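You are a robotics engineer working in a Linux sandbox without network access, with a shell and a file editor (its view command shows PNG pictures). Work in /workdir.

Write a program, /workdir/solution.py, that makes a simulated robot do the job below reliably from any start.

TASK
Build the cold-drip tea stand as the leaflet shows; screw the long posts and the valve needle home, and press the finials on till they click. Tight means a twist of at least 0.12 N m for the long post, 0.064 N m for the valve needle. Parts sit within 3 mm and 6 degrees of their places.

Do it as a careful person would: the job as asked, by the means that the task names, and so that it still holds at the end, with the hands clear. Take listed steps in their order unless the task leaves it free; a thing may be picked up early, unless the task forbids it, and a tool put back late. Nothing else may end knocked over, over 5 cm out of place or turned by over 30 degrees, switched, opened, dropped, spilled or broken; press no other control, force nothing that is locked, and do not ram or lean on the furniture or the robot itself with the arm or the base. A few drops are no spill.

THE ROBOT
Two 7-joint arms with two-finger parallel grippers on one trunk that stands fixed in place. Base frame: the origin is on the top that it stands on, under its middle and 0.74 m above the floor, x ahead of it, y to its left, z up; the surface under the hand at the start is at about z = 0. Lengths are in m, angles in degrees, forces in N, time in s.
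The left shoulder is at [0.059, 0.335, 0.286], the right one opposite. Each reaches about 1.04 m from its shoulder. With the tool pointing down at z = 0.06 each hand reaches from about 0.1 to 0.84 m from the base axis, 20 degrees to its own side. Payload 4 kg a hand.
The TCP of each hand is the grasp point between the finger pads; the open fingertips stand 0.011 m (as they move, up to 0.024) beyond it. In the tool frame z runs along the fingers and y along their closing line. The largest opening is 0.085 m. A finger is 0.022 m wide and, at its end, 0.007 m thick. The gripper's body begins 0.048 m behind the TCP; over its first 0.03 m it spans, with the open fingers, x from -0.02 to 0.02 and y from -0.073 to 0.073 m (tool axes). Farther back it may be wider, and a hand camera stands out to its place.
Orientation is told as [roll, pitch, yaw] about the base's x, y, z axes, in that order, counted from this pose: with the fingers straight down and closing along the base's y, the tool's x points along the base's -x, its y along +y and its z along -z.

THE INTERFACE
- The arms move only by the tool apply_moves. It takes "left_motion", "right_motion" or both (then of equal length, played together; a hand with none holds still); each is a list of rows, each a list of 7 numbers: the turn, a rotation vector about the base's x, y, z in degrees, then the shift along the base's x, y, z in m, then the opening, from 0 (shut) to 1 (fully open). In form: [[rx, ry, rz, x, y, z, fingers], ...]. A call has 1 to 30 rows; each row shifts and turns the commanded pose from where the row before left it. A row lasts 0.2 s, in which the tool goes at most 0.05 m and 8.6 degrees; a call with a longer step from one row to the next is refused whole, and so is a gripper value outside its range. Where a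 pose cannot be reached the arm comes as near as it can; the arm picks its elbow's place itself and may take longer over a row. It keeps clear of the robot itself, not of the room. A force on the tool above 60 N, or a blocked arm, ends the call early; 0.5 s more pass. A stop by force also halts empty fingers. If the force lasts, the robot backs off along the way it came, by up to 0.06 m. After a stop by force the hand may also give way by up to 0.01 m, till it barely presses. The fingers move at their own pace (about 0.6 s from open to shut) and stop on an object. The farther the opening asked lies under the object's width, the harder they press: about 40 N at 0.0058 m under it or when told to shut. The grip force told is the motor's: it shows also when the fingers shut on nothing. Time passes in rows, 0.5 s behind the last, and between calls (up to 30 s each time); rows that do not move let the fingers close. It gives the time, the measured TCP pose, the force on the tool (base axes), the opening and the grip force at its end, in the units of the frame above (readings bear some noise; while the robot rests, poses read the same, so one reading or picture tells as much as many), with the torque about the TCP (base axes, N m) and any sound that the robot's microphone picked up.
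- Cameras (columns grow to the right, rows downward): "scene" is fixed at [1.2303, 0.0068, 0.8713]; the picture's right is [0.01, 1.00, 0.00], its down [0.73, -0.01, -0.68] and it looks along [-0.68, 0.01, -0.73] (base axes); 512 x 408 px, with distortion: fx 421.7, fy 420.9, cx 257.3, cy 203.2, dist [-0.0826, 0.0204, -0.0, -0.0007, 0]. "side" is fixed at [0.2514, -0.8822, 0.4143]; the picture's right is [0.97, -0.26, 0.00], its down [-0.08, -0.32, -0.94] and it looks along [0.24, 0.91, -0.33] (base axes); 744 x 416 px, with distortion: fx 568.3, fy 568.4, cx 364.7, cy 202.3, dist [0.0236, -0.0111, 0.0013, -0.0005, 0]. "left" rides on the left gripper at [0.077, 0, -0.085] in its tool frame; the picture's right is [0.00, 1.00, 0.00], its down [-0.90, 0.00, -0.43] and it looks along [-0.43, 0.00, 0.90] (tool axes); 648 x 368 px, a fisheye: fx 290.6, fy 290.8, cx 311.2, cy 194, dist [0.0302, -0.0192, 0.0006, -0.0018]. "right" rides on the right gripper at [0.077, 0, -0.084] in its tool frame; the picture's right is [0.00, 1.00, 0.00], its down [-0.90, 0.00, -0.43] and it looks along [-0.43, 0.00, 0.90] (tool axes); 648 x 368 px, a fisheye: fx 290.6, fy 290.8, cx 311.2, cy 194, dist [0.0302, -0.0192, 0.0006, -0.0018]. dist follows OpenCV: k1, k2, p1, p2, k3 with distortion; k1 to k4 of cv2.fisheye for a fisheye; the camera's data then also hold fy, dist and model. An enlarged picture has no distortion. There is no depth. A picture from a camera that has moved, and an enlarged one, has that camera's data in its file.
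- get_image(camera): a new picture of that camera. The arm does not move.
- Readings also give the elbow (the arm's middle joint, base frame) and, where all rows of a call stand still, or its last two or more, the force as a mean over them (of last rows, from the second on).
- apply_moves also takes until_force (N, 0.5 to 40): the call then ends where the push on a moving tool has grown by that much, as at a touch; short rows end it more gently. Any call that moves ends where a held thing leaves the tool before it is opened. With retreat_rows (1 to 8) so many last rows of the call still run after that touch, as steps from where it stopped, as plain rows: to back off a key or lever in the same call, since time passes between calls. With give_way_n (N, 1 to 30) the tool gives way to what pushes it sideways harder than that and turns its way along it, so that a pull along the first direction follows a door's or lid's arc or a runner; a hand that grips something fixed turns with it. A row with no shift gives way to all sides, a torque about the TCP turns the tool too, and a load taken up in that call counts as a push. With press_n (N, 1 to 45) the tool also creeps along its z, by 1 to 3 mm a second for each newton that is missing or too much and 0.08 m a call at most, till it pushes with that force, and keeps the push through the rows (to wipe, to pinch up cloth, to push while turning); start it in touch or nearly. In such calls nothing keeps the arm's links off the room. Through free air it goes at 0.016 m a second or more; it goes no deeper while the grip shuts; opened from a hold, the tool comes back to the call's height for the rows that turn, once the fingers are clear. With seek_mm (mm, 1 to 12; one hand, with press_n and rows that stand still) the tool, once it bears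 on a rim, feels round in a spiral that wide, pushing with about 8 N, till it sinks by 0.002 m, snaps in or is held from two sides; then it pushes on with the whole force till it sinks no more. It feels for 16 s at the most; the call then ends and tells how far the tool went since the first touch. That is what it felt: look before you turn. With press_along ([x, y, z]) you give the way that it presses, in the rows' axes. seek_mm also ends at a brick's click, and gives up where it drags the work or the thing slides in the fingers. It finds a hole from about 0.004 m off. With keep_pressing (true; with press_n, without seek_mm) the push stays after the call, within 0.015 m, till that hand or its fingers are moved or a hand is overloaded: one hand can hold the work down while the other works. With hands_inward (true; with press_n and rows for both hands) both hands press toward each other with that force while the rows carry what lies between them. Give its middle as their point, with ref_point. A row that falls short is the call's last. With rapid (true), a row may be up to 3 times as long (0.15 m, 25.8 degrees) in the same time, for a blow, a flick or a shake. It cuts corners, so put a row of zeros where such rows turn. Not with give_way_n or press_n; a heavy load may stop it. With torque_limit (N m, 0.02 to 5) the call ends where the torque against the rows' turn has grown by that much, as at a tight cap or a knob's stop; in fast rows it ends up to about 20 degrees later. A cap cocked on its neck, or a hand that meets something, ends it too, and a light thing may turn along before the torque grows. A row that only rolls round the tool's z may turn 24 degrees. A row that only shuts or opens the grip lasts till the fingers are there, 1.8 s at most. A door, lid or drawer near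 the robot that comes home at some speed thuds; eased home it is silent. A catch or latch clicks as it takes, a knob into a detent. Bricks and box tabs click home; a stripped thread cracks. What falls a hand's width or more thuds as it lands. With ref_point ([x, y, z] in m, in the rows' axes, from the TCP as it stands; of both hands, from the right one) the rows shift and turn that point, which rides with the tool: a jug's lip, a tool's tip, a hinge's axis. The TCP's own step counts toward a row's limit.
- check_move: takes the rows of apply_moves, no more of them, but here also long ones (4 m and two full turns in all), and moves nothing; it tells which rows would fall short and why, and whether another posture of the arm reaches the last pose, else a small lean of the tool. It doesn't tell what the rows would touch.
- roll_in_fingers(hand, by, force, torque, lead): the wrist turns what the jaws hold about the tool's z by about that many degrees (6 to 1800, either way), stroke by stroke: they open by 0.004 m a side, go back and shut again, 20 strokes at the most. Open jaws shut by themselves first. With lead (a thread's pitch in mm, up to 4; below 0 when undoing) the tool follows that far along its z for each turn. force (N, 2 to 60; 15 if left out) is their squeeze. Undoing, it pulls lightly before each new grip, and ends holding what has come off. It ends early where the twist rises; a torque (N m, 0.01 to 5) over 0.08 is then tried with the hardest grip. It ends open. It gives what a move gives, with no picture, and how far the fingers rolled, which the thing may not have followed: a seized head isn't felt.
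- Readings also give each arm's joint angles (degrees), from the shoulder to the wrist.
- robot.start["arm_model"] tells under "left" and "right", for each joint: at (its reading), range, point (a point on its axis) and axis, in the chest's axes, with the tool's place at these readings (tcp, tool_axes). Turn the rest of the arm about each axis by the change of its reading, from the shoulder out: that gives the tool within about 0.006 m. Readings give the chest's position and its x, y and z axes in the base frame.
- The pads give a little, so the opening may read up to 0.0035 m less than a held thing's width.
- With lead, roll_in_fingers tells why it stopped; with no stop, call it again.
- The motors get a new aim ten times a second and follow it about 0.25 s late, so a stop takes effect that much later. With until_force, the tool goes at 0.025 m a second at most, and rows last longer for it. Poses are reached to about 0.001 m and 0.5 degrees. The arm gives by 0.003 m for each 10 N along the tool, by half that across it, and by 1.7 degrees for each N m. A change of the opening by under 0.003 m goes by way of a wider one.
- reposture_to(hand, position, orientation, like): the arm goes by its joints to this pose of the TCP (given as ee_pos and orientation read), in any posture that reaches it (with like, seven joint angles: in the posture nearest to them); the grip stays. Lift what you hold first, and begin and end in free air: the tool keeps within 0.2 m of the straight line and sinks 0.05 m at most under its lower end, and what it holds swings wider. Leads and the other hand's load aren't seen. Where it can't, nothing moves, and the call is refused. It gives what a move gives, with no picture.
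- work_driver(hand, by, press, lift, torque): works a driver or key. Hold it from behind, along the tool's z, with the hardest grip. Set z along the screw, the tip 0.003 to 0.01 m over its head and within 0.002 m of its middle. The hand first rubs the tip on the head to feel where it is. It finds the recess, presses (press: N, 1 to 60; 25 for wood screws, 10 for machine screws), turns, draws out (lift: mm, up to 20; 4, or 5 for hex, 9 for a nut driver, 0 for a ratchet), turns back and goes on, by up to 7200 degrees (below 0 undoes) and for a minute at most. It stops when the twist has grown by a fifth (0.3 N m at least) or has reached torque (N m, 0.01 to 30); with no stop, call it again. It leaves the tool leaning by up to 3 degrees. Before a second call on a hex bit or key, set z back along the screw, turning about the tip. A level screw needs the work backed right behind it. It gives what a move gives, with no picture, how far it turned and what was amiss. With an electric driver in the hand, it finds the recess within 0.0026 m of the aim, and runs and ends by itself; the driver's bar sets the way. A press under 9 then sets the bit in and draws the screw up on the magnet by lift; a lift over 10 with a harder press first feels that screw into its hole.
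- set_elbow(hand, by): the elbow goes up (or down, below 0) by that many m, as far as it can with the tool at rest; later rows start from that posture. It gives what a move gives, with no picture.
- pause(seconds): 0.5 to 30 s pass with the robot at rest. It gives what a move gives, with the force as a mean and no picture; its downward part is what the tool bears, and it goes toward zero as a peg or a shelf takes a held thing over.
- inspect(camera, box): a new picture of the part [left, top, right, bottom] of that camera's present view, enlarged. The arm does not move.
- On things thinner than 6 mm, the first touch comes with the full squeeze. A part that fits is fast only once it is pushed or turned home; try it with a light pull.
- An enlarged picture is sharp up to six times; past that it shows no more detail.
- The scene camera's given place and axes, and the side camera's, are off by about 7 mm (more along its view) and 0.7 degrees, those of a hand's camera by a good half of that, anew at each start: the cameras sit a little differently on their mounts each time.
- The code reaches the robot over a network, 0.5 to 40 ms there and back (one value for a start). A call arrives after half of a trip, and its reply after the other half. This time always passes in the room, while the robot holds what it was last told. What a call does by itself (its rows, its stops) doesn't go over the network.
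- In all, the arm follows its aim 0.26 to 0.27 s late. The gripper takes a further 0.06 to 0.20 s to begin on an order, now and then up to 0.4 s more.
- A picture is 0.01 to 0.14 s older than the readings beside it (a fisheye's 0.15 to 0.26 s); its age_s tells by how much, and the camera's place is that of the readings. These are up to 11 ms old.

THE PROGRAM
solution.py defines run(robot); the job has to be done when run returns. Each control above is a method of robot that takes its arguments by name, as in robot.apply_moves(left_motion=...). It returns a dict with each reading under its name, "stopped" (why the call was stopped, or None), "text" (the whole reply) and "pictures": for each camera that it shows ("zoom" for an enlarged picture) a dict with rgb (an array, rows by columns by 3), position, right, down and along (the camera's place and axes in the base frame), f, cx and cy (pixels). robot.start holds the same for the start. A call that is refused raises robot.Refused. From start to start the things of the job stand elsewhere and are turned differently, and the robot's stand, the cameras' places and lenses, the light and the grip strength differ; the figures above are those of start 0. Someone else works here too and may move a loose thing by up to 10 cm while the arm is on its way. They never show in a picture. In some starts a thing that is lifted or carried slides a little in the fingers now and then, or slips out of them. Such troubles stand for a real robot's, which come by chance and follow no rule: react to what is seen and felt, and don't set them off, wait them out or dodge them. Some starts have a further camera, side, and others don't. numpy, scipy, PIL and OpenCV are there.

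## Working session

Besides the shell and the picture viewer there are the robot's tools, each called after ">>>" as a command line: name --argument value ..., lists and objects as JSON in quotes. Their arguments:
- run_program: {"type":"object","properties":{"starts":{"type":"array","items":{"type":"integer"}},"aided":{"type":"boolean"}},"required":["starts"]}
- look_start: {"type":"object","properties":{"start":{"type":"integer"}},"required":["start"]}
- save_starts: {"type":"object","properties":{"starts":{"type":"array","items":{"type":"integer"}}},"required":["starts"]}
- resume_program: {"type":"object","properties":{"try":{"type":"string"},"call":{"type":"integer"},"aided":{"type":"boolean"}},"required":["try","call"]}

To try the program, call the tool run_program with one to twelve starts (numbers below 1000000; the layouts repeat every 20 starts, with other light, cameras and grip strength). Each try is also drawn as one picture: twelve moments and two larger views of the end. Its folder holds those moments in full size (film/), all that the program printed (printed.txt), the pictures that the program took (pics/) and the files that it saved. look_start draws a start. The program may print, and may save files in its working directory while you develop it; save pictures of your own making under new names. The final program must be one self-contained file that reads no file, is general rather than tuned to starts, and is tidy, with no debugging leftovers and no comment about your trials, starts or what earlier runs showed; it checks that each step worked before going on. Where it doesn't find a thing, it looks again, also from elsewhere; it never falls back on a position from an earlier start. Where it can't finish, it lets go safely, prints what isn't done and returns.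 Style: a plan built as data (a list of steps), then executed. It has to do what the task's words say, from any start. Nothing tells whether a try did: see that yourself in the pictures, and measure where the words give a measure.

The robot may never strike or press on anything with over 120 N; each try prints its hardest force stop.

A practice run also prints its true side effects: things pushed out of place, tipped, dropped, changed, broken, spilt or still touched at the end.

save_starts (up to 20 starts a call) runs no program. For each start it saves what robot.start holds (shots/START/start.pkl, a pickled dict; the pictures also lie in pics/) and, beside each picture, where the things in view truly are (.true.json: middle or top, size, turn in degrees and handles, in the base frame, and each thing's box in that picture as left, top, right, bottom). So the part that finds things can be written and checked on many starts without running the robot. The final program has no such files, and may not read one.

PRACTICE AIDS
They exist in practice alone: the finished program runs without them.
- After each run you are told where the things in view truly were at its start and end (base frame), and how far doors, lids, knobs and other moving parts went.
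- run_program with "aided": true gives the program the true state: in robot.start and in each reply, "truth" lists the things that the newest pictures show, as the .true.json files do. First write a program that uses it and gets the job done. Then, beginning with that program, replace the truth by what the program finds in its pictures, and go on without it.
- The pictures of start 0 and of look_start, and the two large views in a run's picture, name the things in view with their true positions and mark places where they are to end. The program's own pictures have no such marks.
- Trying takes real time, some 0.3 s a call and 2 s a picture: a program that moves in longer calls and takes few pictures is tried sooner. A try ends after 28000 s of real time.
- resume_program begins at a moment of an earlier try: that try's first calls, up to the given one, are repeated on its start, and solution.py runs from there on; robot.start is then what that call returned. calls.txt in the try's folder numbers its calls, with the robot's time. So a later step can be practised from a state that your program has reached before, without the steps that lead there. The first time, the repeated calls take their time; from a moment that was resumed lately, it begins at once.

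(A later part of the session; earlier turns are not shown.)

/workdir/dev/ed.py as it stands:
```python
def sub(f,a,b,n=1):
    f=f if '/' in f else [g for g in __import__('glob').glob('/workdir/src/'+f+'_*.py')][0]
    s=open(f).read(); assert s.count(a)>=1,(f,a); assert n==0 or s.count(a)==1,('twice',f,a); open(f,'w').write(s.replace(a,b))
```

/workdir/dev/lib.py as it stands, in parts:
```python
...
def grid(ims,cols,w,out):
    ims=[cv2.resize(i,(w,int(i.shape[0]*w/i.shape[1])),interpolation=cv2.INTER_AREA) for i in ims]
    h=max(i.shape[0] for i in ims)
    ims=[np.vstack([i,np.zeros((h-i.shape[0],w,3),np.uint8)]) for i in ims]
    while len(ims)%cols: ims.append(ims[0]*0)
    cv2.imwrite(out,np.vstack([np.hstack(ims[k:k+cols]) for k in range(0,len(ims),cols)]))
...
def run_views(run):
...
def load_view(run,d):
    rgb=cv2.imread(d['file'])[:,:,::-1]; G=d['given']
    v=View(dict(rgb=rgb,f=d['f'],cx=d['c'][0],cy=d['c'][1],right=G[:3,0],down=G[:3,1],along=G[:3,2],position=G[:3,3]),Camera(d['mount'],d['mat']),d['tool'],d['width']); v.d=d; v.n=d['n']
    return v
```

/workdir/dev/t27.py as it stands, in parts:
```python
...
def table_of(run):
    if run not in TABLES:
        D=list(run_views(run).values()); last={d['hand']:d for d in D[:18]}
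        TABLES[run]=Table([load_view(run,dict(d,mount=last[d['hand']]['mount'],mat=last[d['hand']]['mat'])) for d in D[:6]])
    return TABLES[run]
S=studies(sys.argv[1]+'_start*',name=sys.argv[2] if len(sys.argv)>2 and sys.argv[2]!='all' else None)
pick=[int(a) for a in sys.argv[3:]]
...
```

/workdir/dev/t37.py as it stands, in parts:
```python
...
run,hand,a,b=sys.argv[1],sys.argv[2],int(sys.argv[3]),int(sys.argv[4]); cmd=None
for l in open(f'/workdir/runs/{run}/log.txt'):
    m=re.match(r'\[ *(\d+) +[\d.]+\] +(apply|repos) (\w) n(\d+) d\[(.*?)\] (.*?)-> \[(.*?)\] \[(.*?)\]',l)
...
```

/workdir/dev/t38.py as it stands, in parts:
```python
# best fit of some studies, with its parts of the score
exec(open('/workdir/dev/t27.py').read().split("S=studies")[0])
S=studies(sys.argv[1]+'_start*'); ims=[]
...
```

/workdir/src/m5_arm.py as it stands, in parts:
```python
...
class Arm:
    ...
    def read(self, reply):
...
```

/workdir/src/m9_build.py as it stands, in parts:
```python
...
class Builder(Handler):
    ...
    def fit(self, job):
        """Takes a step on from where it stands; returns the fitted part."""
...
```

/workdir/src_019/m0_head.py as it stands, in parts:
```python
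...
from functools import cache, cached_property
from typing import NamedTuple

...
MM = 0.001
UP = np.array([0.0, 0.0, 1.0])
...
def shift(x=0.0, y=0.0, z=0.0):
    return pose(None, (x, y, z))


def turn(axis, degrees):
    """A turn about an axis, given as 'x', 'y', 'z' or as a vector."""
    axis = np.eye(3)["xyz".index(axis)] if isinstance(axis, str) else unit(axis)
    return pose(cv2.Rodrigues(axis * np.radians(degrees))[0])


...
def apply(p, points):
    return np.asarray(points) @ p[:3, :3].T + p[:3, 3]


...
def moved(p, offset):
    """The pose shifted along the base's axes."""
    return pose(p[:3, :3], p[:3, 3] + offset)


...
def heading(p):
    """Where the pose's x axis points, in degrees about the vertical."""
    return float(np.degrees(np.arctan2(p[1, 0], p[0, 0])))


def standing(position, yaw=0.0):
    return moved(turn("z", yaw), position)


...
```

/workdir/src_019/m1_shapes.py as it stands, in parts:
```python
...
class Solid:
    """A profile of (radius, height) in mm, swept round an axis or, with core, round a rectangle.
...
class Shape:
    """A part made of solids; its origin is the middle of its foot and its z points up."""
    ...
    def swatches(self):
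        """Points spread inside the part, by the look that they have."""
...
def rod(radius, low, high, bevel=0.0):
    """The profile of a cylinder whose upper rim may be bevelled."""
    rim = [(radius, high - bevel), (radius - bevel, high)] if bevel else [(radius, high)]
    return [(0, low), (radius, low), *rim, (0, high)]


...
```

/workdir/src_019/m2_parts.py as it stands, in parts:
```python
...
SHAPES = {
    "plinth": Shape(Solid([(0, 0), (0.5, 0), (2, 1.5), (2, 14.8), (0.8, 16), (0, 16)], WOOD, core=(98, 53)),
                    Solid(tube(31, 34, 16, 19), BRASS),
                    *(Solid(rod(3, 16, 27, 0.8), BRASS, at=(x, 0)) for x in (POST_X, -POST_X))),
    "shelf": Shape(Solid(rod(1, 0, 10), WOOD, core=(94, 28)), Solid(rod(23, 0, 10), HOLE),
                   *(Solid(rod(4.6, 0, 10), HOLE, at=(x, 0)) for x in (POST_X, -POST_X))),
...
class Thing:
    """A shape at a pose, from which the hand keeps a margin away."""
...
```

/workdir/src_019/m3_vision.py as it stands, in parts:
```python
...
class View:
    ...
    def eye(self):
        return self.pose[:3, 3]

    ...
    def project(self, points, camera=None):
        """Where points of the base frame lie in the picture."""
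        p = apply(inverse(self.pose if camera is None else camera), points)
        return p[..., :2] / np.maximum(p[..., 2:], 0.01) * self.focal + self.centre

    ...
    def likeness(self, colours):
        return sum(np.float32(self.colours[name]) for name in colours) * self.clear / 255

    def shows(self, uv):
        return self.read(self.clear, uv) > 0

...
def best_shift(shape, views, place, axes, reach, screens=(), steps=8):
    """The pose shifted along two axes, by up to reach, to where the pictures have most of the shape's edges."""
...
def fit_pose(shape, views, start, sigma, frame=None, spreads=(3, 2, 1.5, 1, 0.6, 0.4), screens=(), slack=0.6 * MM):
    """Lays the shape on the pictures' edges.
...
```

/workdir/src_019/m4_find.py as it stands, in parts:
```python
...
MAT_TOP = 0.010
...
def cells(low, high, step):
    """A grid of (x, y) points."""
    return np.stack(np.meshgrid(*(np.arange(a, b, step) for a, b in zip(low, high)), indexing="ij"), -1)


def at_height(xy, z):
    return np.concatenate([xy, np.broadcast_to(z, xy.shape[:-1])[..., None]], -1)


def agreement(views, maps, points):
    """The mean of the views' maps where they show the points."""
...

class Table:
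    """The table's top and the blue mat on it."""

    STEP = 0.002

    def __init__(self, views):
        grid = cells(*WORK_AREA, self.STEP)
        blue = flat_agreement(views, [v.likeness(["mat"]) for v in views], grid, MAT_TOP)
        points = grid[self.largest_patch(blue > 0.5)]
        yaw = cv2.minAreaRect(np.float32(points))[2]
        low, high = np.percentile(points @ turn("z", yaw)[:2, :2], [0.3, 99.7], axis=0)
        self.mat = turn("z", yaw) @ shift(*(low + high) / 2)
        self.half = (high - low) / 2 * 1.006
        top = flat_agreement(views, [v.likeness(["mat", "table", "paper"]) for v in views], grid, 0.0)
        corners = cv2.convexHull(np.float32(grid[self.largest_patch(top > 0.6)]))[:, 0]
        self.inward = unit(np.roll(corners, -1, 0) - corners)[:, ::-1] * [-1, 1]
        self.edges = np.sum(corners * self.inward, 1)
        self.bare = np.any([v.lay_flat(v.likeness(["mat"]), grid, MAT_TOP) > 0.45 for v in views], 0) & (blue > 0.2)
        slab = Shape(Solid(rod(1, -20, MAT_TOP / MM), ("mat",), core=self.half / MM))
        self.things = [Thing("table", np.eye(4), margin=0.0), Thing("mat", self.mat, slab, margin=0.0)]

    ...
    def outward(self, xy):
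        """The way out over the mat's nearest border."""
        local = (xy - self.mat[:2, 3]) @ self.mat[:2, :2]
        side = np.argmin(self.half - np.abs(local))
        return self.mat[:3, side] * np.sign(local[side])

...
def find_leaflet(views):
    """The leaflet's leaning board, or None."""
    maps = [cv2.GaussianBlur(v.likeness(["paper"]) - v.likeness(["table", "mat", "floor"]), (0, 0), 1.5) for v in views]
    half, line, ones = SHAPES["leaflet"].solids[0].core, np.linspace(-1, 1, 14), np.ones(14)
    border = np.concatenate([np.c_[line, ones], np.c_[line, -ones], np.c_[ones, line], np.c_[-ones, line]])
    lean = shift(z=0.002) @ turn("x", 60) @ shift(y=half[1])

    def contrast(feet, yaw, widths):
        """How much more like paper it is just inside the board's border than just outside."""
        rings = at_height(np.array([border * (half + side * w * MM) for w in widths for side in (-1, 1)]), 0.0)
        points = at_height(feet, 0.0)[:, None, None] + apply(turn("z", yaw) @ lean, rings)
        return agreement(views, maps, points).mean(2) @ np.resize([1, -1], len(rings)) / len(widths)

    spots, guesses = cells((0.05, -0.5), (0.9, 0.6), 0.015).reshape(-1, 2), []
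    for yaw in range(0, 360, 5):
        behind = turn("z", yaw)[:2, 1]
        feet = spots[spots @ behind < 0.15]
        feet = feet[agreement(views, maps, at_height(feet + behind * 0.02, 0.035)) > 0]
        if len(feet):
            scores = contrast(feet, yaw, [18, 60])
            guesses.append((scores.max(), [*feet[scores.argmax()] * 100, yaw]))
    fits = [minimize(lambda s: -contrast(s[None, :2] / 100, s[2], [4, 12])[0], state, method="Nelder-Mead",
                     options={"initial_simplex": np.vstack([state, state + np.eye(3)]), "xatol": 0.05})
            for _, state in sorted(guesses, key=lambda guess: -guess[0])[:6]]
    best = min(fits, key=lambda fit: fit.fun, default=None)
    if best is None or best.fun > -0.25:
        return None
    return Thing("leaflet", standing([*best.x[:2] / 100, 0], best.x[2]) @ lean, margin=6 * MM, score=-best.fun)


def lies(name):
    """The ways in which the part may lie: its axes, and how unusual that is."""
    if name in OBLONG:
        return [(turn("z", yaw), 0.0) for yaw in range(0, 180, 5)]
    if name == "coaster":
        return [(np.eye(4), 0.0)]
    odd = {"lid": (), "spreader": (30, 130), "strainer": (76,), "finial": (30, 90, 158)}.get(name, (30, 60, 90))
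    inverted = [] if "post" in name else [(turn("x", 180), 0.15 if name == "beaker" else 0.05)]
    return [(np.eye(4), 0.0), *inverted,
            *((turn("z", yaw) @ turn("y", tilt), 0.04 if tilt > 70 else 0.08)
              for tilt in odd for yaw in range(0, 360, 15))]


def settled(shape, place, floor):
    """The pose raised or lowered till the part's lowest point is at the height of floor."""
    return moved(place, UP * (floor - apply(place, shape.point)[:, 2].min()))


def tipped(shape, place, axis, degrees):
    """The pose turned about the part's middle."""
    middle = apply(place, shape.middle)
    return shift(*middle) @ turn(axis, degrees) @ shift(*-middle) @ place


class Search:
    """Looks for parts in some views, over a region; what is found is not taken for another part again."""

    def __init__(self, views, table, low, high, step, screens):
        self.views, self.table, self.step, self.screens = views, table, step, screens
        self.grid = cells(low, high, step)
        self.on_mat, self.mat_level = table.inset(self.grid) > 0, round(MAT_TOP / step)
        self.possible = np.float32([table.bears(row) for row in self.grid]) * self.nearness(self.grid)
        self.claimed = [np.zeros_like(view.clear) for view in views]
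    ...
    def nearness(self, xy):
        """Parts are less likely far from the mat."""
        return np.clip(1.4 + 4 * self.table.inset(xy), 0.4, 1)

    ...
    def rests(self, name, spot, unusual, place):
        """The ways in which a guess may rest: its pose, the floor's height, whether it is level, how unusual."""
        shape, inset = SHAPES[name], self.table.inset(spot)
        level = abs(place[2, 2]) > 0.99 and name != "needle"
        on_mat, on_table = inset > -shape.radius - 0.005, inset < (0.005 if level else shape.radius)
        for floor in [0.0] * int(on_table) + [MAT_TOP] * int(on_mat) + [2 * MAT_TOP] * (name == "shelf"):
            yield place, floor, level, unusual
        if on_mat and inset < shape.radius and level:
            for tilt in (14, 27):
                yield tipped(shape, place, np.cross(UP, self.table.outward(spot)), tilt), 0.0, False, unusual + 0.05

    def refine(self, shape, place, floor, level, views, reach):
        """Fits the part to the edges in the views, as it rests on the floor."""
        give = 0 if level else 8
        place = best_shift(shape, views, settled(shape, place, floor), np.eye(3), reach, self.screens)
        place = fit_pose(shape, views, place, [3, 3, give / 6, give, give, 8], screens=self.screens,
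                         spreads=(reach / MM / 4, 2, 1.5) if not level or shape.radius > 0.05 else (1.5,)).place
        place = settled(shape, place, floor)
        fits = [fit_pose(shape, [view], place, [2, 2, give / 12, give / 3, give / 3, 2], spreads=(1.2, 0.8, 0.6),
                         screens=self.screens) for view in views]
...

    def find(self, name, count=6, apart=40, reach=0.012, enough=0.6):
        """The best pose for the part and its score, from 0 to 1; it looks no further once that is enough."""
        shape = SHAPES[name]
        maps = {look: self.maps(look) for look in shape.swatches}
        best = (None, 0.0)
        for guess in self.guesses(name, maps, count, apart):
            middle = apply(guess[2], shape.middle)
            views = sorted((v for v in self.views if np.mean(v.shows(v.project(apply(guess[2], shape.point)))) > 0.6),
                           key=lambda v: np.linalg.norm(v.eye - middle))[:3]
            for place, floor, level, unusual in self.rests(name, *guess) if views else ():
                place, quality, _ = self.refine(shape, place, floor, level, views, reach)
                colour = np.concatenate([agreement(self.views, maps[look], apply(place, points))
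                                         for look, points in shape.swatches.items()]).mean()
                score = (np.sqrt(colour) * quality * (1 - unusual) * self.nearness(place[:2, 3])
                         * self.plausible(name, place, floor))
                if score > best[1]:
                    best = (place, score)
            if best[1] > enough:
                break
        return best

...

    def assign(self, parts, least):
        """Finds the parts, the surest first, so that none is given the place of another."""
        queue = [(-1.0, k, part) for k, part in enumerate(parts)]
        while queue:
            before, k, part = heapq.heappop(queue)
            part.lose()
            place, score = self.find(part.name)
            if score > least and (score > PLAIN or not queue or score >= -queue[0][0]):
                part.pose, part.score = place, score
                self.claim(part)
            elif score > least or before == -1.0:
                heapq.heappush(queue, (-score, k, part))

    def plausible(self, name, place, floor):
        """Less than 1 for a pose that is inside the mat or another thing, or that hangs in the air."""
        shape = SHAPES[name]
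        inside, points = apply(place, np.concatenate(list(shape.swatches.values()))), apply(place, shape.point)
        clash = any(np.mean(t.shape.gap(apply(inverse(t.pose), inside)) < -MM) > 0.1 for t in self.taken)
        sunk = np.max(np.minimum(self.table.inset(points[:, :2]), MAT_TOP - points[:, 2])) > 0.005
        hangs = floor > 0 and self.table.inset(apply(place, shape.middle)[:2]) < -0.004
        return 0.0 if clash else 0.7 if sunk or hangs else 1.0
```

View /workdir/pics/sv.png

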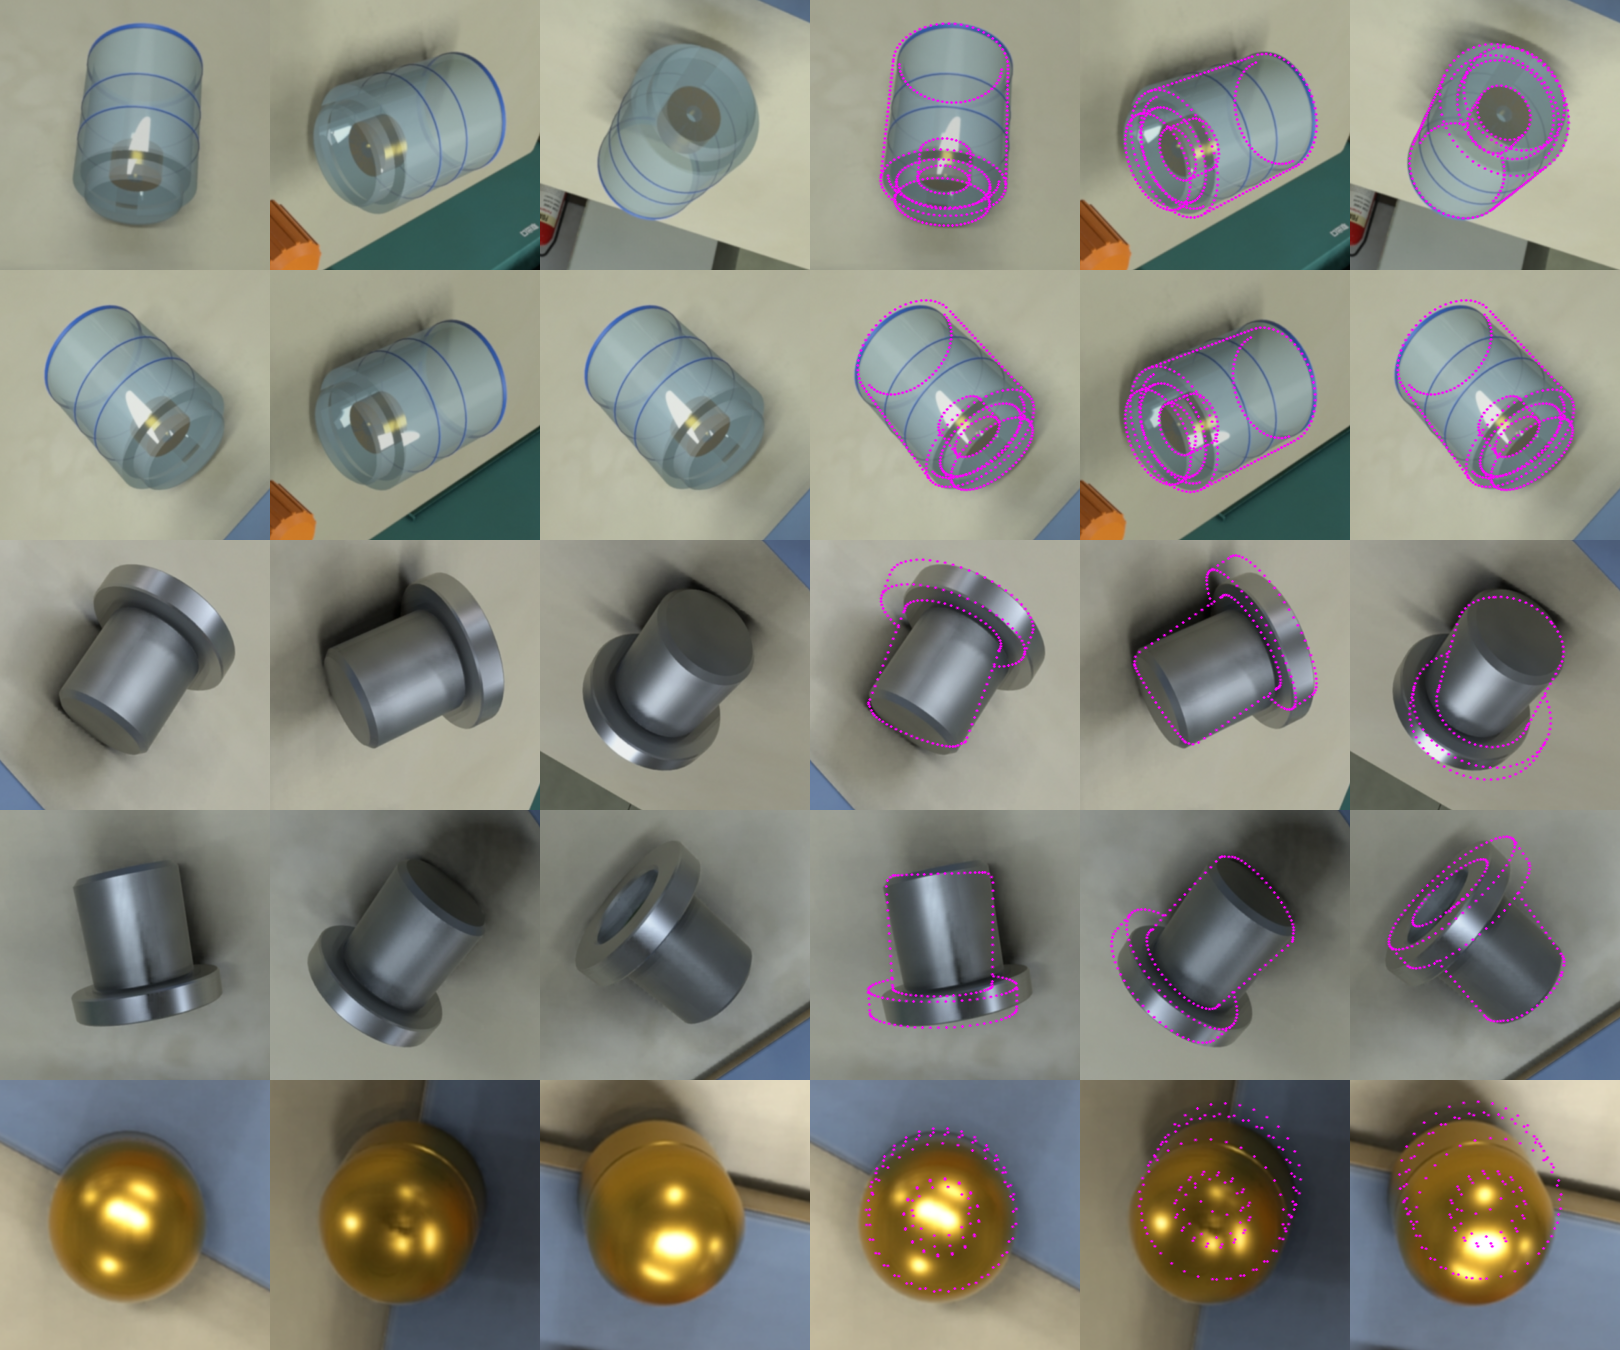

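```bash
cd /workdir && cat > dev/t39.py <<'E'
exec(open('/workdir/dev/t27.py').read().split("S=studies")[0])
ims=[]
for run,ns in (('019_start153',None),('019_start159',None),('019_start146',None)):
    T=table_of(run); V=run_views(run); print(run,(T.half*1000).round(1),(T.mat[:2,3]*1000).round(1),heading(T.mat))
    line=np.linspace(-1,1,400); o=np.ones(400); B=np.concatenate([np.c_[line,o],np.c_[line,-o],np.c_[o,line],np.c_[-o,line]])*T.half
    P=apply(T.mat,at_height(B,MAT_TOP)); got=[]
    for n,d in list(V.items())[18:]:
        v=load_view(run,d); uv=v.project(P); h,w=v.image.shape[:2]
        c=np.linalg.norm(uv-[w/2,h/2],axis=1); k=c.argmin()
        if c[k]<h*0.3 and k//400 not in got and np.linalg.norm(v.eye-P[k])<0.25:
            got.append(k//400); r=0.03*v.focal/np.linalg.norm(v.eye-P[k]); s=400/(2*r)
            im=cv2.warpAffine(v.image[:,:,::-1],np.float32([[s,0,200-s*uv[k,0]],[0,s,200-s*uv[k,1]]]),(400,400))
            for p in uv: cv2.circle(im,tuple(np.round((p-uv[k])*s+200).astype(int).tolist()),2,(255,0,255),-1)
            cv2.putText(im,f'{run[-3:]} {n} side{k//400}',(5,20),0,.6,(0,255,255),2); ims.append(im)
grid(ims,4,400,'pics/sv.png')
E
OMP_NUM_THREADS=1 python3 dev/t39.py
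```

```text
019_start153 [364.9 167.2] [522.  17.] 45.0
019_start159 [365.5 167.8] [520.5  19.4] 45.15612030029297
019_start146 [367.6 166.8] [525.2  18. ] 44.78700256347656
```

View /workdir/pics/sv.png

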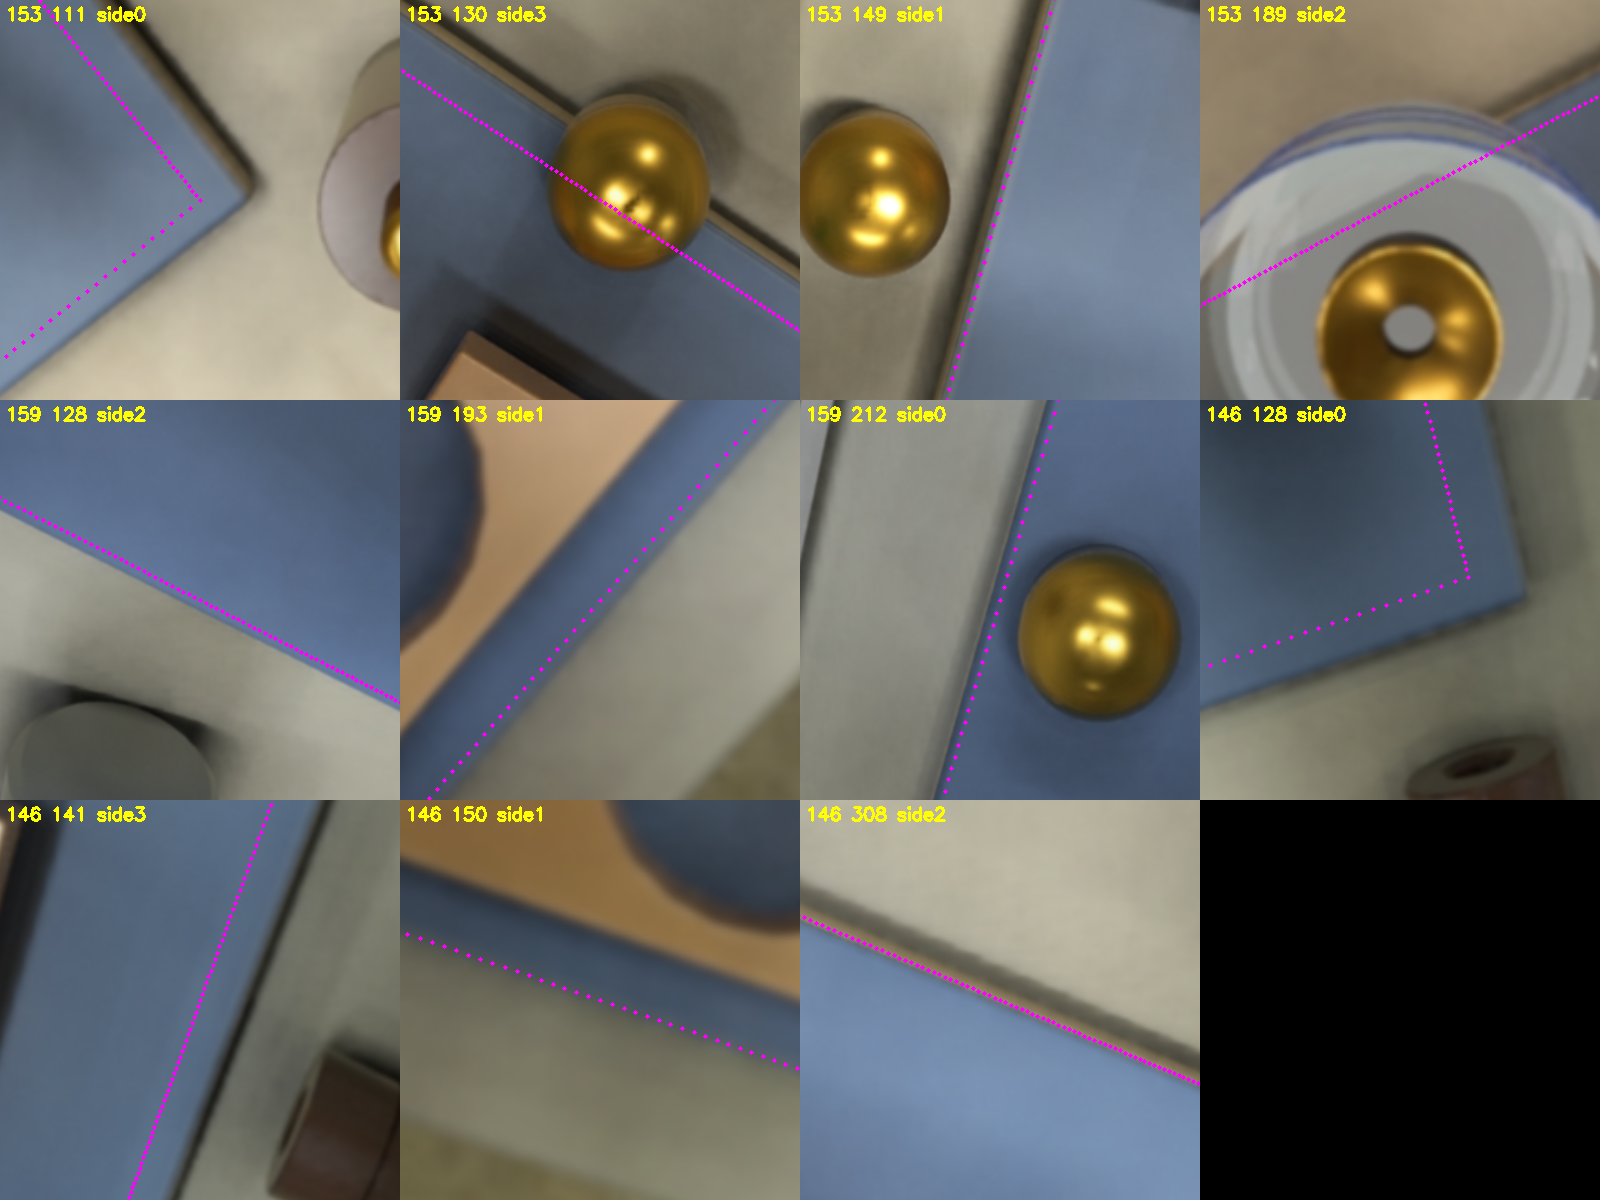

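```bash
cd /workdir && sed -i "s/last={d\['hand'\]:d for d in D\[:18\]}/last={d['hand']:d for d in D[:40]}/" dev/t27.py && OMP_NUM_THREADS=1 python3 dev/t39.py && python3 - <<'E'
exec(open('/workdir/dev/t27.py').read().split("S=studies")[0])
for run in sorted(os.listdir('/workdir/runs')):
    if run.startswith('018') or run.startswith('019'):
        try: T=table_of(run); print(run,(T.half*1000).round(1),(T.mat[:2,3]*1000).round(1),round(heading(T.mat),1))
        except Exception as e: print(run,repr(e)[:80])
E
```

```text
019_start153 [365.7 166.6] [522.2  17.8] 44.739566802978516
019_start159 [366.3 167.9] [521.5  19.5] 45.00000762939453
019_start146 [367.8 167.9] [524.5  20.5] 45.0
018_start123 [360.7 165. ] [524.5  20.5] 45.0
018_start124 [366.3 167.2] [521.  20.] 45.0
018_start125 [367. 167.] [525.   18.3] 46.0
018_start127 [365.6 166.5] [523.  19.] 45.0
018_start129 [366.3 167.2] [520.  19.] 45.0
018_start130 [366.3 167.2] [522.  17.] 45.0
018_start131 [365.5 166.9] [522.   17.9] 45.1
018_start133 [364.9 166.5] [521.5  19.5] 45.0
018_start135 [366.2 167. ] [504.  30.] 90.0
018_start139 [366.3 167.9] [523.5  21.5] 45.0
019_start141 [367.1 167.9] [522.  18.] 45.0
019_start143 [365.5 167.5] [522.3  19.6] 45.1
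019_start146 [367.8 167.9] [524.5  20.5] 45.0
019_start147 [365.6 166.5] [522.  20.] 45.0
019_start148 [365.7 167.7] [505.3  79.6] 89.7
019_start151 [366.8 167.1] [520.4  19.4] 44.5
019_start153 [365.7 166.6] [522.2  17.8] 44.7
019_start155 [366.2 167. ] [506.  30.] 90.0
019_start159 [366.3 167.9] [521.5  19.5] 45.0
```

View /workdir/pics/sv.png

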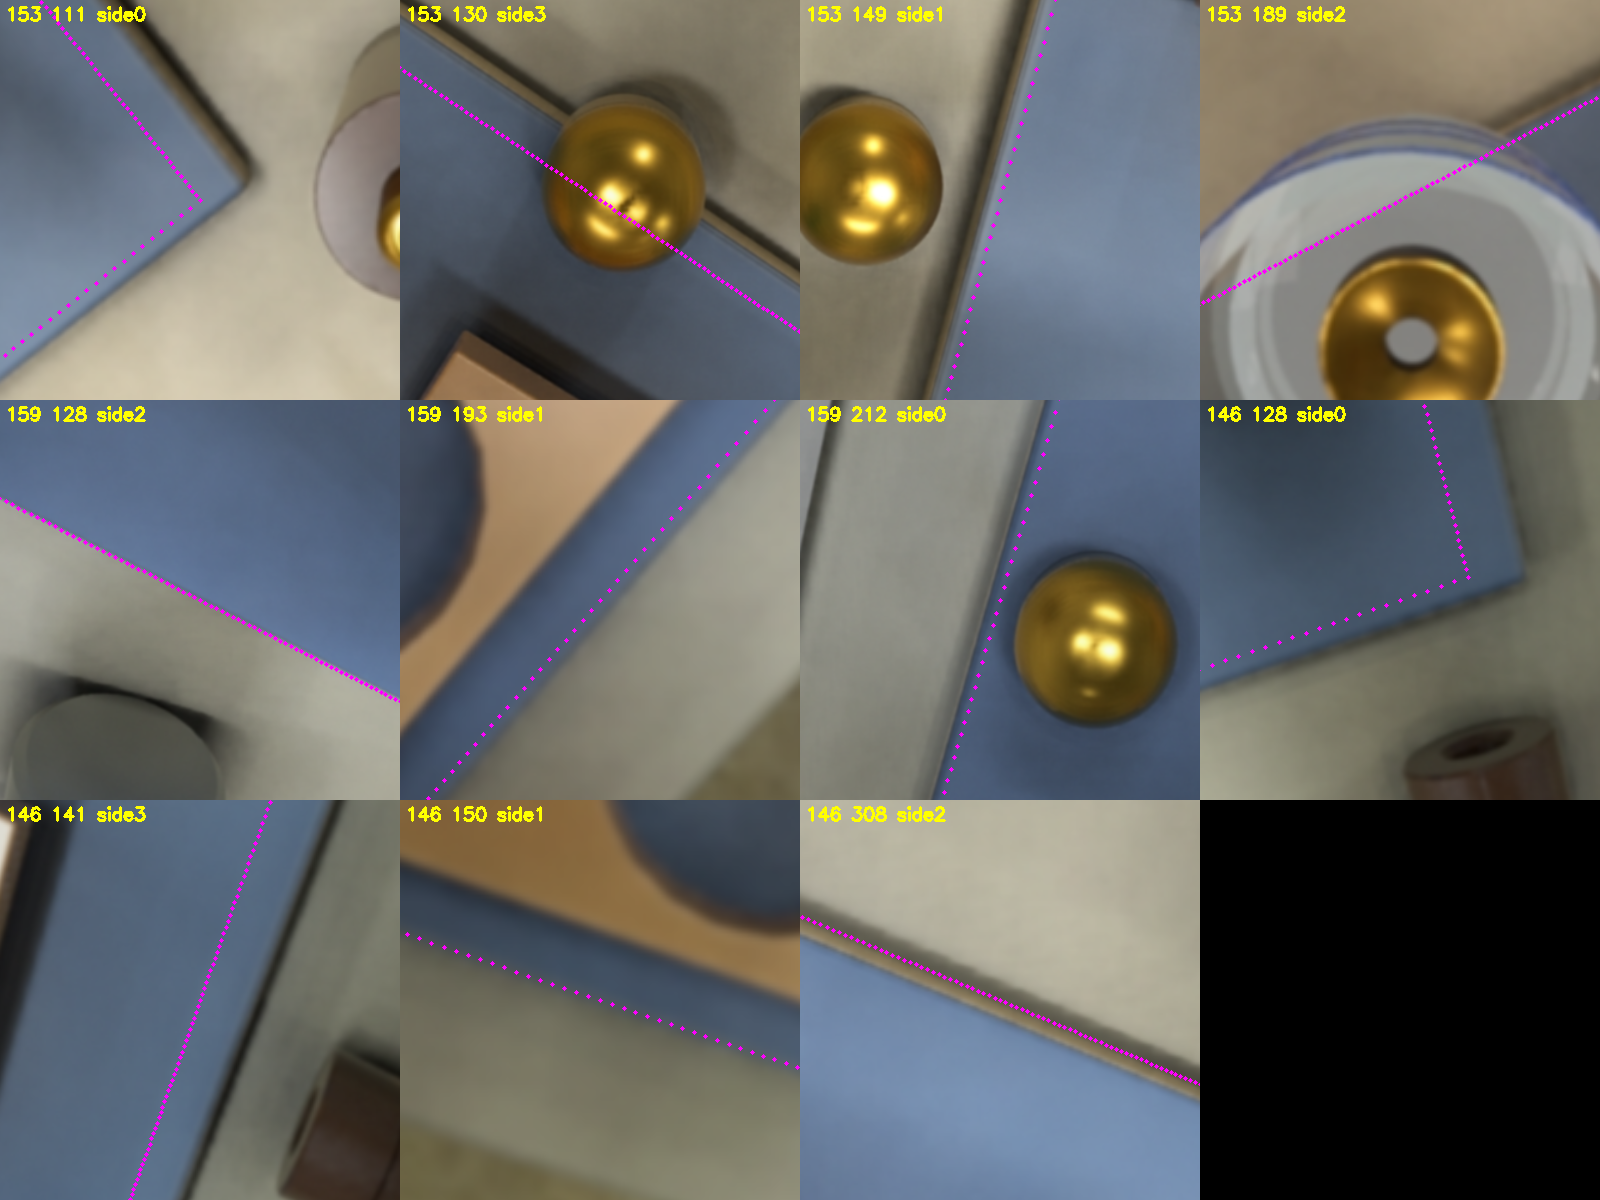

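```bash
cd /workdir && python3 - <<'E'
exec(open('/workdir/dev/ed.py').read())
sub('m4','''class Table:
    """The table's top and the blue mat on it."""
''','''def contrast(views, maps, boards, half, widths):
    """For each pose of a board of that half size: how much higher the maps are just inside its border than outside."""
    line, ones = np.linspace(-1, 1, 14), np.ones(14)
    border = np.concatenate([np.c_[line, ones], np.c_[line, -ones], np.c_[ones, line], np.c_[-ones, line]])
    rings = at_height(np.array([border * (half + side * w * MM) for w in widths for side in (-1, 1)]), 0.0)
    points = np.array([apply(board, rings) for board in boards])
    return agreement(views, maps, points).mean(2) @ np.resize([1, -1], len(rings)) / len(widths)


def climb(merit, state):
    """The best merit near the state, found by steps of about 1, and the state that has it."""
    simplex = np.vstack([state, state + np.eye(len(state))])
    best = minimize(lambda s: -merit(s), state, method="Nelder-Mead", options={"initial_simplex": simplex, "xatol": 0.05})
    return -best.fun, best.x


class Table:
    """The table's top and the blue mat on it."""
''')
sub('m4','''        self.mat = turn("z", yaw) @ shift(*(low + high) / 2)
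        self.half = (high - low) / 2 * 1.006
''','''        maps = [cv2.GaussianBlur(v.likeness(["mat"]) - v.likeness(["table"]), (0, 0), 1) for v in views]

        def mat(state):
            """The mat's pose and half size, with its sides and its turn changed by the state."""
            ends = np.array([low, high]) + state[:4].reshape(2, 2) * 0.004
            return turn("z", yaw + state[4] / 2) @ shift(*ends.mean(0), MAT_TOP), (ends[1] - ends[0]) / 2

        self.mat, self.half = mat(climb(lambda s: contrast(views, maps, [mat(s)[0]], mat(s)[1], [2, 5])[0], np.zeros(5))[1])
''')
sub('m4','''        slab = Shape(Solid(rod(1, -20, MAT_TOP / MM), ("mat",), core=self.half / MM))''','''        slab = Shape(Solid(rod(1, -30, 0), ("mat",), core=self.half / MM - 1))''')
a=open('/workdir/src/m4_find.py').read()
i=a.index('    half, line, ones = SHAPES["leaflet"]'); j=a.index('def lies(name)')
a=a[:i]+'''    half = SHAPES["leaflet"].solids[0].core
    lean = shift(z=0.002) @ turn("x", 60) @ shift(y=half[1])

    def board(state):
        return standing([*state[:2] / 100, 0], state[2]) @ lean

    spots, guesses = cells((0.05, -0.5), (0.9, 0.6), 0.015).reshape(-1, 2), []
    for yaw in range(0, 360, 5):
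        behind, turned = turn("z", yaw)[:2, 1], turn("z", yaw) @ lean
        feet = spots[spots @ behind < 0.15]
        feet = feet[agreement(views, maps, at_height(feet + behind * 0.02, 0.035)) > 0]
        if len(feet):
            scores = contrast(views, maps, [moved(turned, [*foot, 0]) for foot in feet], half, [18, 60])
            guesses.append((scores.max(), np.r_[feet[scores.argmax()] * 100, yaw]))
    fits = [climb(lambda s: contrast(views, maps, [board(s)], half, [4, 12])[0], state)
            for _, state in sorted(guesses, key=lambda guess: -guess[0])[:6]]
    score, state = max(fits, key=lambda fit: fit[0], default=(0, None))
    return Thing("leaflet", board(state), margin=6 * MM, score=score) if score > 0.25 else None


'''+a[j:]
open('/workdir/src/m4_find.py','w').write(a)
E
sed -i 's/P=apply(T.mat,at_height(B,MAT_TOP))/P=apply(T.mat,at_height(B,0.0))/' dev/t39.py; OMP_NUM_THREADS=1 python3 dev/t39.py && python3 - <<'E'
exec(open('/workdir/dev/t27.py').read().split("S=studies")[0])
for run in sorted(os.listdir('/workdir/runs')):
    if run.startswith('018') or run.startswith('019'):
        t0=time.time(); T=table_of(run); print(run,(T.half*1000).round(1),(T.mat[:2,3]*1000).round(1),round(heading(T.mat),1),round(time.time()-t0,1))
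E
```

```text
019_start153 [369.3 169.4] [522.   17.2] 44.56525138774911
019_start159 [368.8 170.1] [520.6  18.8] 44.79149090362713
019_start146 [370.8 170.1] [523.4  18.8] 44.755580918700495
018_start123 [366.8 167.6] [521.4  18.7] 44.9 0.6
018_start124 [369.4 169.6] [519.3  19. ] 44.8 0.6
018_start125 [369.7 169.5] [524.2  17.8] 45.8 0.5
018_start127 [369.2 169.7] [521.1  17.4] 44.8 0.5
018_start129 [369.  169.4] [519.3  18. ] 44.8 0.5
018_start130 [370.  169.8] [521.3  16.8] 44.8 0.6
018_start131 [369.8 169.3] [521.4  17.3] 45.1 0.6
018_start133 [368.9 169.5] [521.3  18.7] 44.9 0.6
018_start135 [369.4 170.1] [503.9  29. ] 89.9 0.5
018_start139 [370.5 170. ] [521.  20.] 44.8 0.5
019_start141 [370.1 169.9] [520.4  17.2] 44.9 0.5
019_start143 [369.  170.3] [520.6  18. ] 44.9 0.6
019_start146 [370.8 170.1] [523.4  18.8] 44.8 0.6
019_start147 [370.9 167.8] [519.2  17.2] 44.5 0.5
019_start148 [367.8 170.4] [505.3  79.6] 89.6 0.5
019_start151 [369.9 169. ] [520.6  19.3] 44.4 0.5
019_start153 [369.3 169.4] [522.   17.2] 44.6 0.5
019_start155 [369.  170.7] [505.   29.5] 89.9 0.5
019_start159 [368.8 170.1] [520.6  18.8] 44.8 0.5
```

View /workdir/pics/sv.png

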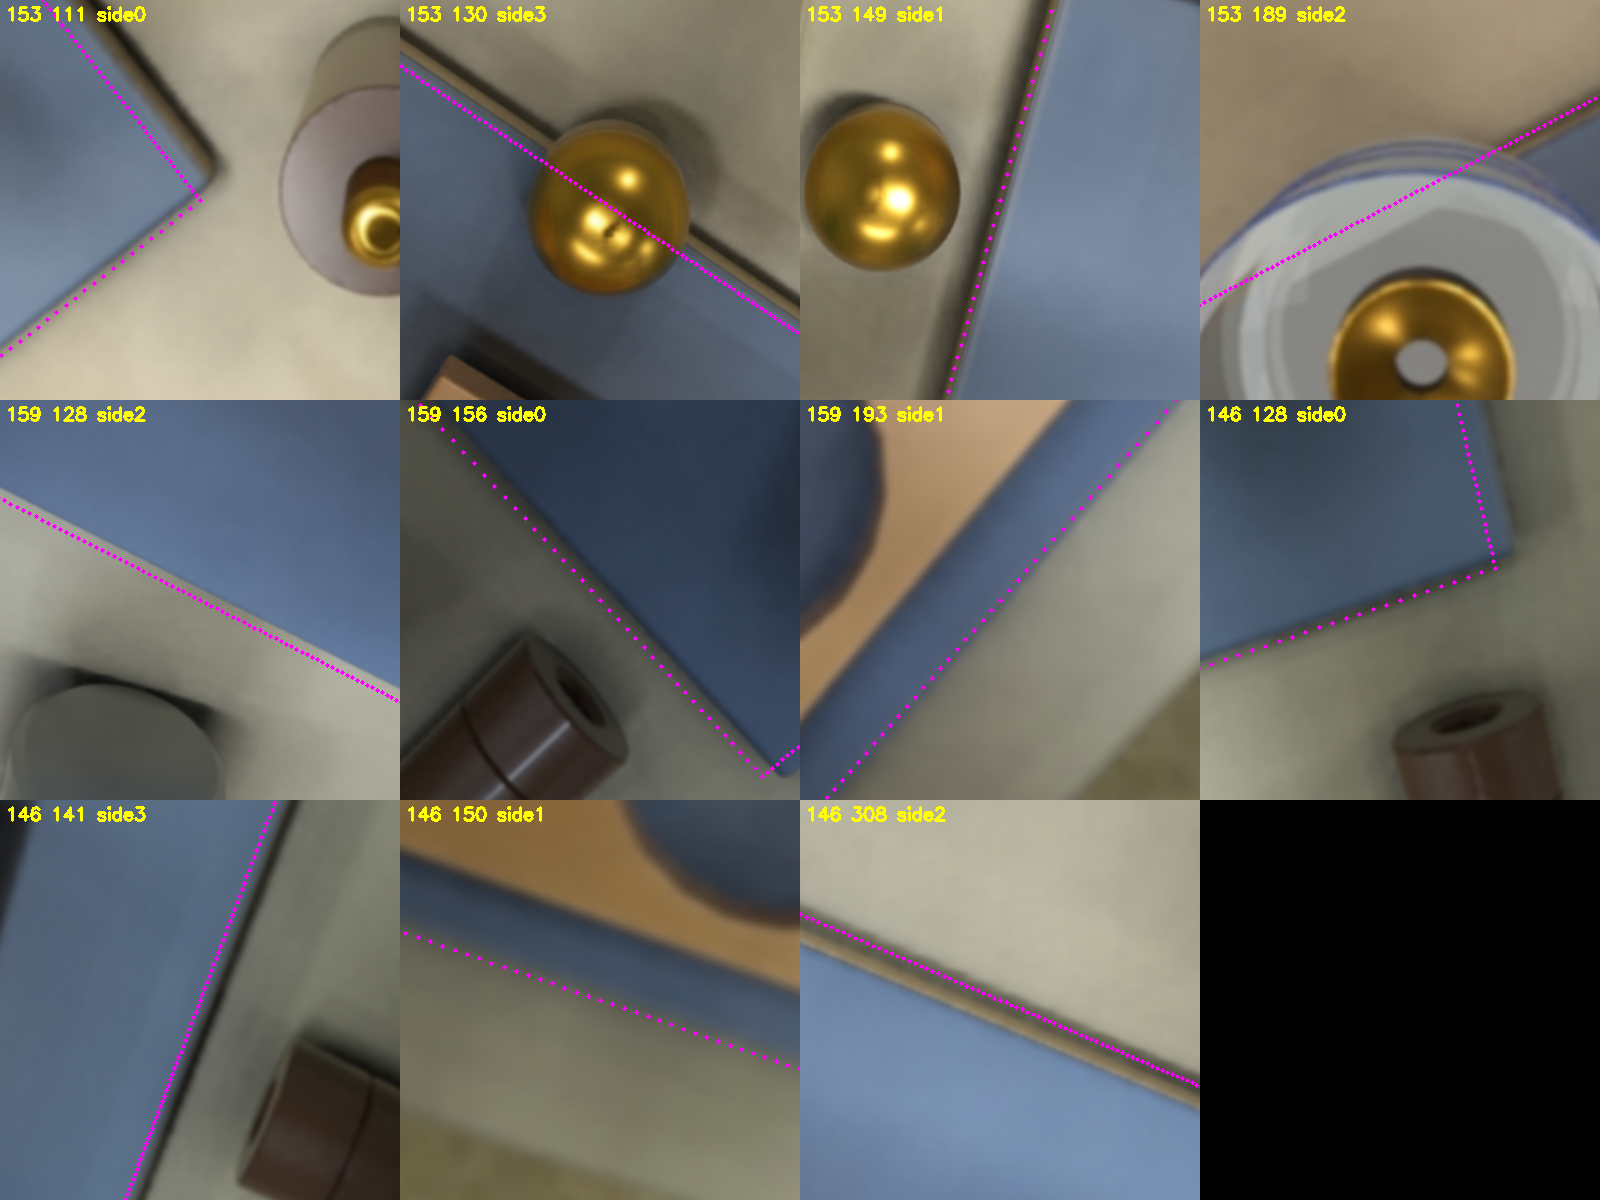

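```bash
cd /workdir && python3 - <<'E'
exec(open('/workdir/dev/ed.py').read())
a=open('/workdir/src/m4_find.py').read()
i=a.index('    def find(self, name'); j=a.index('    def assign(self')
a=a[:i]+'''    def judge(self, name, maps, rest, reach):
        """The score, from 0 to 1, of a way to rest, and that way as it fits the nearest views best."""
        shape, middle = SHAPES[name], apply(rest.place, SHAPES[name].middle)
        views = sorted((v for v in self.views if np.mean(v.shows(v.project(apply(rest.place, shape.point)))) > 0.6),
                       key=lambda v: np.linalg.norm(v.eye - middle))[:3]
        if not views:
            return 0.0, rest
        place, quality, _ = self.refine(shape, rest, views, reach)
        colour = np.concatenate([agreement(self.views, maps[look], apply(place, points))
                                 for look, points in shape.swatches.items()]).mean()
        likely = (1 - rest.unusual) * self.nearness(place[:2, 3]) * self.plausible(name, place, rest.floor)
        return np.sqrt(colour) * quality * likely, rest._replace(place=place)

    def find(self, name, count=6, apart=40, reach=0.012, enough=0.6, turns=()):
        """The best pose for the part and its score; it looks no further once that is enough.

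        The best pose is fitted again after each of the turns.
        """
        maps = {look: self.maps(look) for look in SHAPES[name].swatches}
        score, best = 0.0, None
        for guess in self.guesses(name, maps, count, apart):
            trials = [self.judge(name, maps, rest, reach) for rest in self.rests(name, *guess)]
            score, best = max([(score, best), *trials], key=itemgetter(0))
            if score > enough:
                break
        for degrees in turns if 0 < score <= enough and not best.level else ():
            turned = best._replace(place=tipped(SHAPES[name], best.place, "z", degrees))
            score, best = max((score, best), self.judge(name, maps, turned, reach), key=itemgetter(0))
        return best and best.place, score

    def study(self, name):
        """The same for close views; for a small part, nearly every way to lie is tried."""
        count, apart = (60, 10) if SHAPES[name].reach < 0.03 else (12, 40)
        return self.find(name, count, apart, reach=0.008, enough=0.8, turns=(0, 10, -10, 10, -10, 0))

'''+a[j:]
open('/workdir/src/m4_find.py','w').write(a)
sub('m4','''        """The ways in which a guess may rest: its pose, the floor's height, whether it is level, how unusual."""''','''        """The ways in which a guess may rest."""''')
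sub('m4','''            yield place, floor, level, unusual
''','''            yield Rest(place, floor, level, unusual)
''')
sub('m4','''            for tilt in (14, 27):
                yield tipped(shape, place, np.cross(UP, self.table.outward(spot)), tilt), 0.0, False, unusual + 0.05

    def refine(self, shape, place, floor, level, views, reach):
        """Fits the part to the edges in the views, as it rests on the floor."""
        give = 0 if level else 8
        place = best_shift(shape, views, settled(shape, place, floor), np.eye(3), reach, self.screens)
        place = fit_pose(shape, views, place, [3, 3, give / 6, give, give, 8], screens=self.screens,
                         spreads=(reach / MM / 4, 2, 1.5) if not level or shape.radius > 0.05 else (1.5,)).place
        place = settled(shape, place, floor)
''','''            border = np.cross(UP, self.table.outward(spot))
            for tilt in (14, 27):
                yield Rest(tipped(shape, place, border, tilt), 0.0, False, unusual + 0.05)

    def refine(self, shape, rest, views, reach):
        """Fits the part to the edges in the views, as it rests on its floor."""
        give = 0 if rest.level else 8
        place = best_shift(shape, views, settled(shape, rest.place, rest.floor), np.eye(3), reach, self.screens)
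        place = fit_pose(shape, views, place, [3, 3, give / 6, give, give, 8], screens=self.screens,
                         spreads=(reach / MM / 4, 2, 1.5) if give or shape.radius > 0.05 else (1.5,)).place
        place = settled(shape, place, rest.floor)
''')
sub('m4','''class Search:''','''class Rest(NamedTuple):
    """A way for a part to rest: its pose, the height of what it rests on, and how unusual that way is."""
    place: np.ndarray
    floor: float
    level: bool
    unusual: float


class Search:''')
sub('m4','[:2]) < -0.004','[:2]) < -0.006')
sub('m0','from typing','from operator import itemgetter\nfrom typing')
E
OMP_NUM_THREADS=1 python3 dev/t27.py 019 all > /tmp/t27b.txt 2>&1; diff <(cut -d' ' -f1-7 /tmp/t27.txt | sed 's/ [0-9.]*s *$//') <(cut -d' ' -f1-7 /tmp/t27b.txt| sed 's/ [0-9.]*s *$//') | grep -c '^>' ; grep -v needle /tmp/t27b.txt | grep "BAD\|NONE\|/[1-9]\|None"
```

```text
28
0 141 51 long post s0.34 e-1.0 T58/None 2.5s 
1 141 61 short post s0.43 e-1.0 T0/None 0.6s BAD
3 141 101 long post s0.26 e-1.0 T90/None 1.9s 
4 141 131 short post s0.63 e1.1 T61/61 2.2s 
7 141 183 finial s0.86 e0.9 T92/94 0.4s 
11 141 221 short post s0.71 e0.7 T61/61 1.7s 
29 143 173 dripper s0.74 e1.3 T15/15 3.5s 
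31 146 50 short post s0.71 e1.5 T90/90 1.8s 
33 146 69 tank s0.43 e1.5 T91/90 2.5s 
34 146 98 tank s0.45 e2.8 T90/90 2.2s 
35 146 128 short post s0.84 e0.5 T89/90 0.3s 
36 146 141 short post s0.66 e1.2 T90/90 1.5s 
38 146 160 tank s0.44 e1.6 T90/90 1.6s 
39 146 187 short post s0.77 e0.9 T90/90 1.5s 
41 146 208 short post s0.68 e1.9 T90/90 1.5s 
46 146 255 lid s0.84 e1.8 T27/27 0.4s 
52 148 49 long post s0.30 e42.3 T0/0 1.3s BAD
53 148 80 long post s0.22 e42.1 T0/0 0.9s BAD
54 148 133 finial s0.80 e0.6 T28/30 0.5s 
67 151 66 beaker s0.75 e1.6 T18/18 3.8s 
68 151 76 spreader s0.82 e1.2 T34/34 1.1s 
69 151 105 finial s0.75 e1.3 T158/158 3.3s 
74 151 152 beaker s0.71 e0.8 T18/18 3.3s 
80 151 209 spreader s0.84 e1.0 T34/34 1.2s 
82 153 50 finial s0.66 e3.6 T24/0 6.4s BAD
83 153 60 tank s0.34 e1.6 T0/0 3.1s BAD
90 153 170 spreader s0.85 e0.9 T25/25 0.4s 
98 155 82 finial s0.71 e0.8 T180/180 2.6s 
101 155 110 coaster s0.75 e2.0 T18/18 0.6s 
109 159 51 strainer s0.62 e0.4 T76/76 2.0s 
110 159 61 finial s0.76 e0.9 T158/158 3.0s 
111 159 91 strainer s0.62 e1.3 T75/76 1.5s 
112 159 121 strainer s0.65 e0.4 T77/76 1.6s 
113 159 153 short post s0.84 e0.5 T90/90 0.3s 
114 159 165 finial s0.79 e0.8 T158/158 3.1s 
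```

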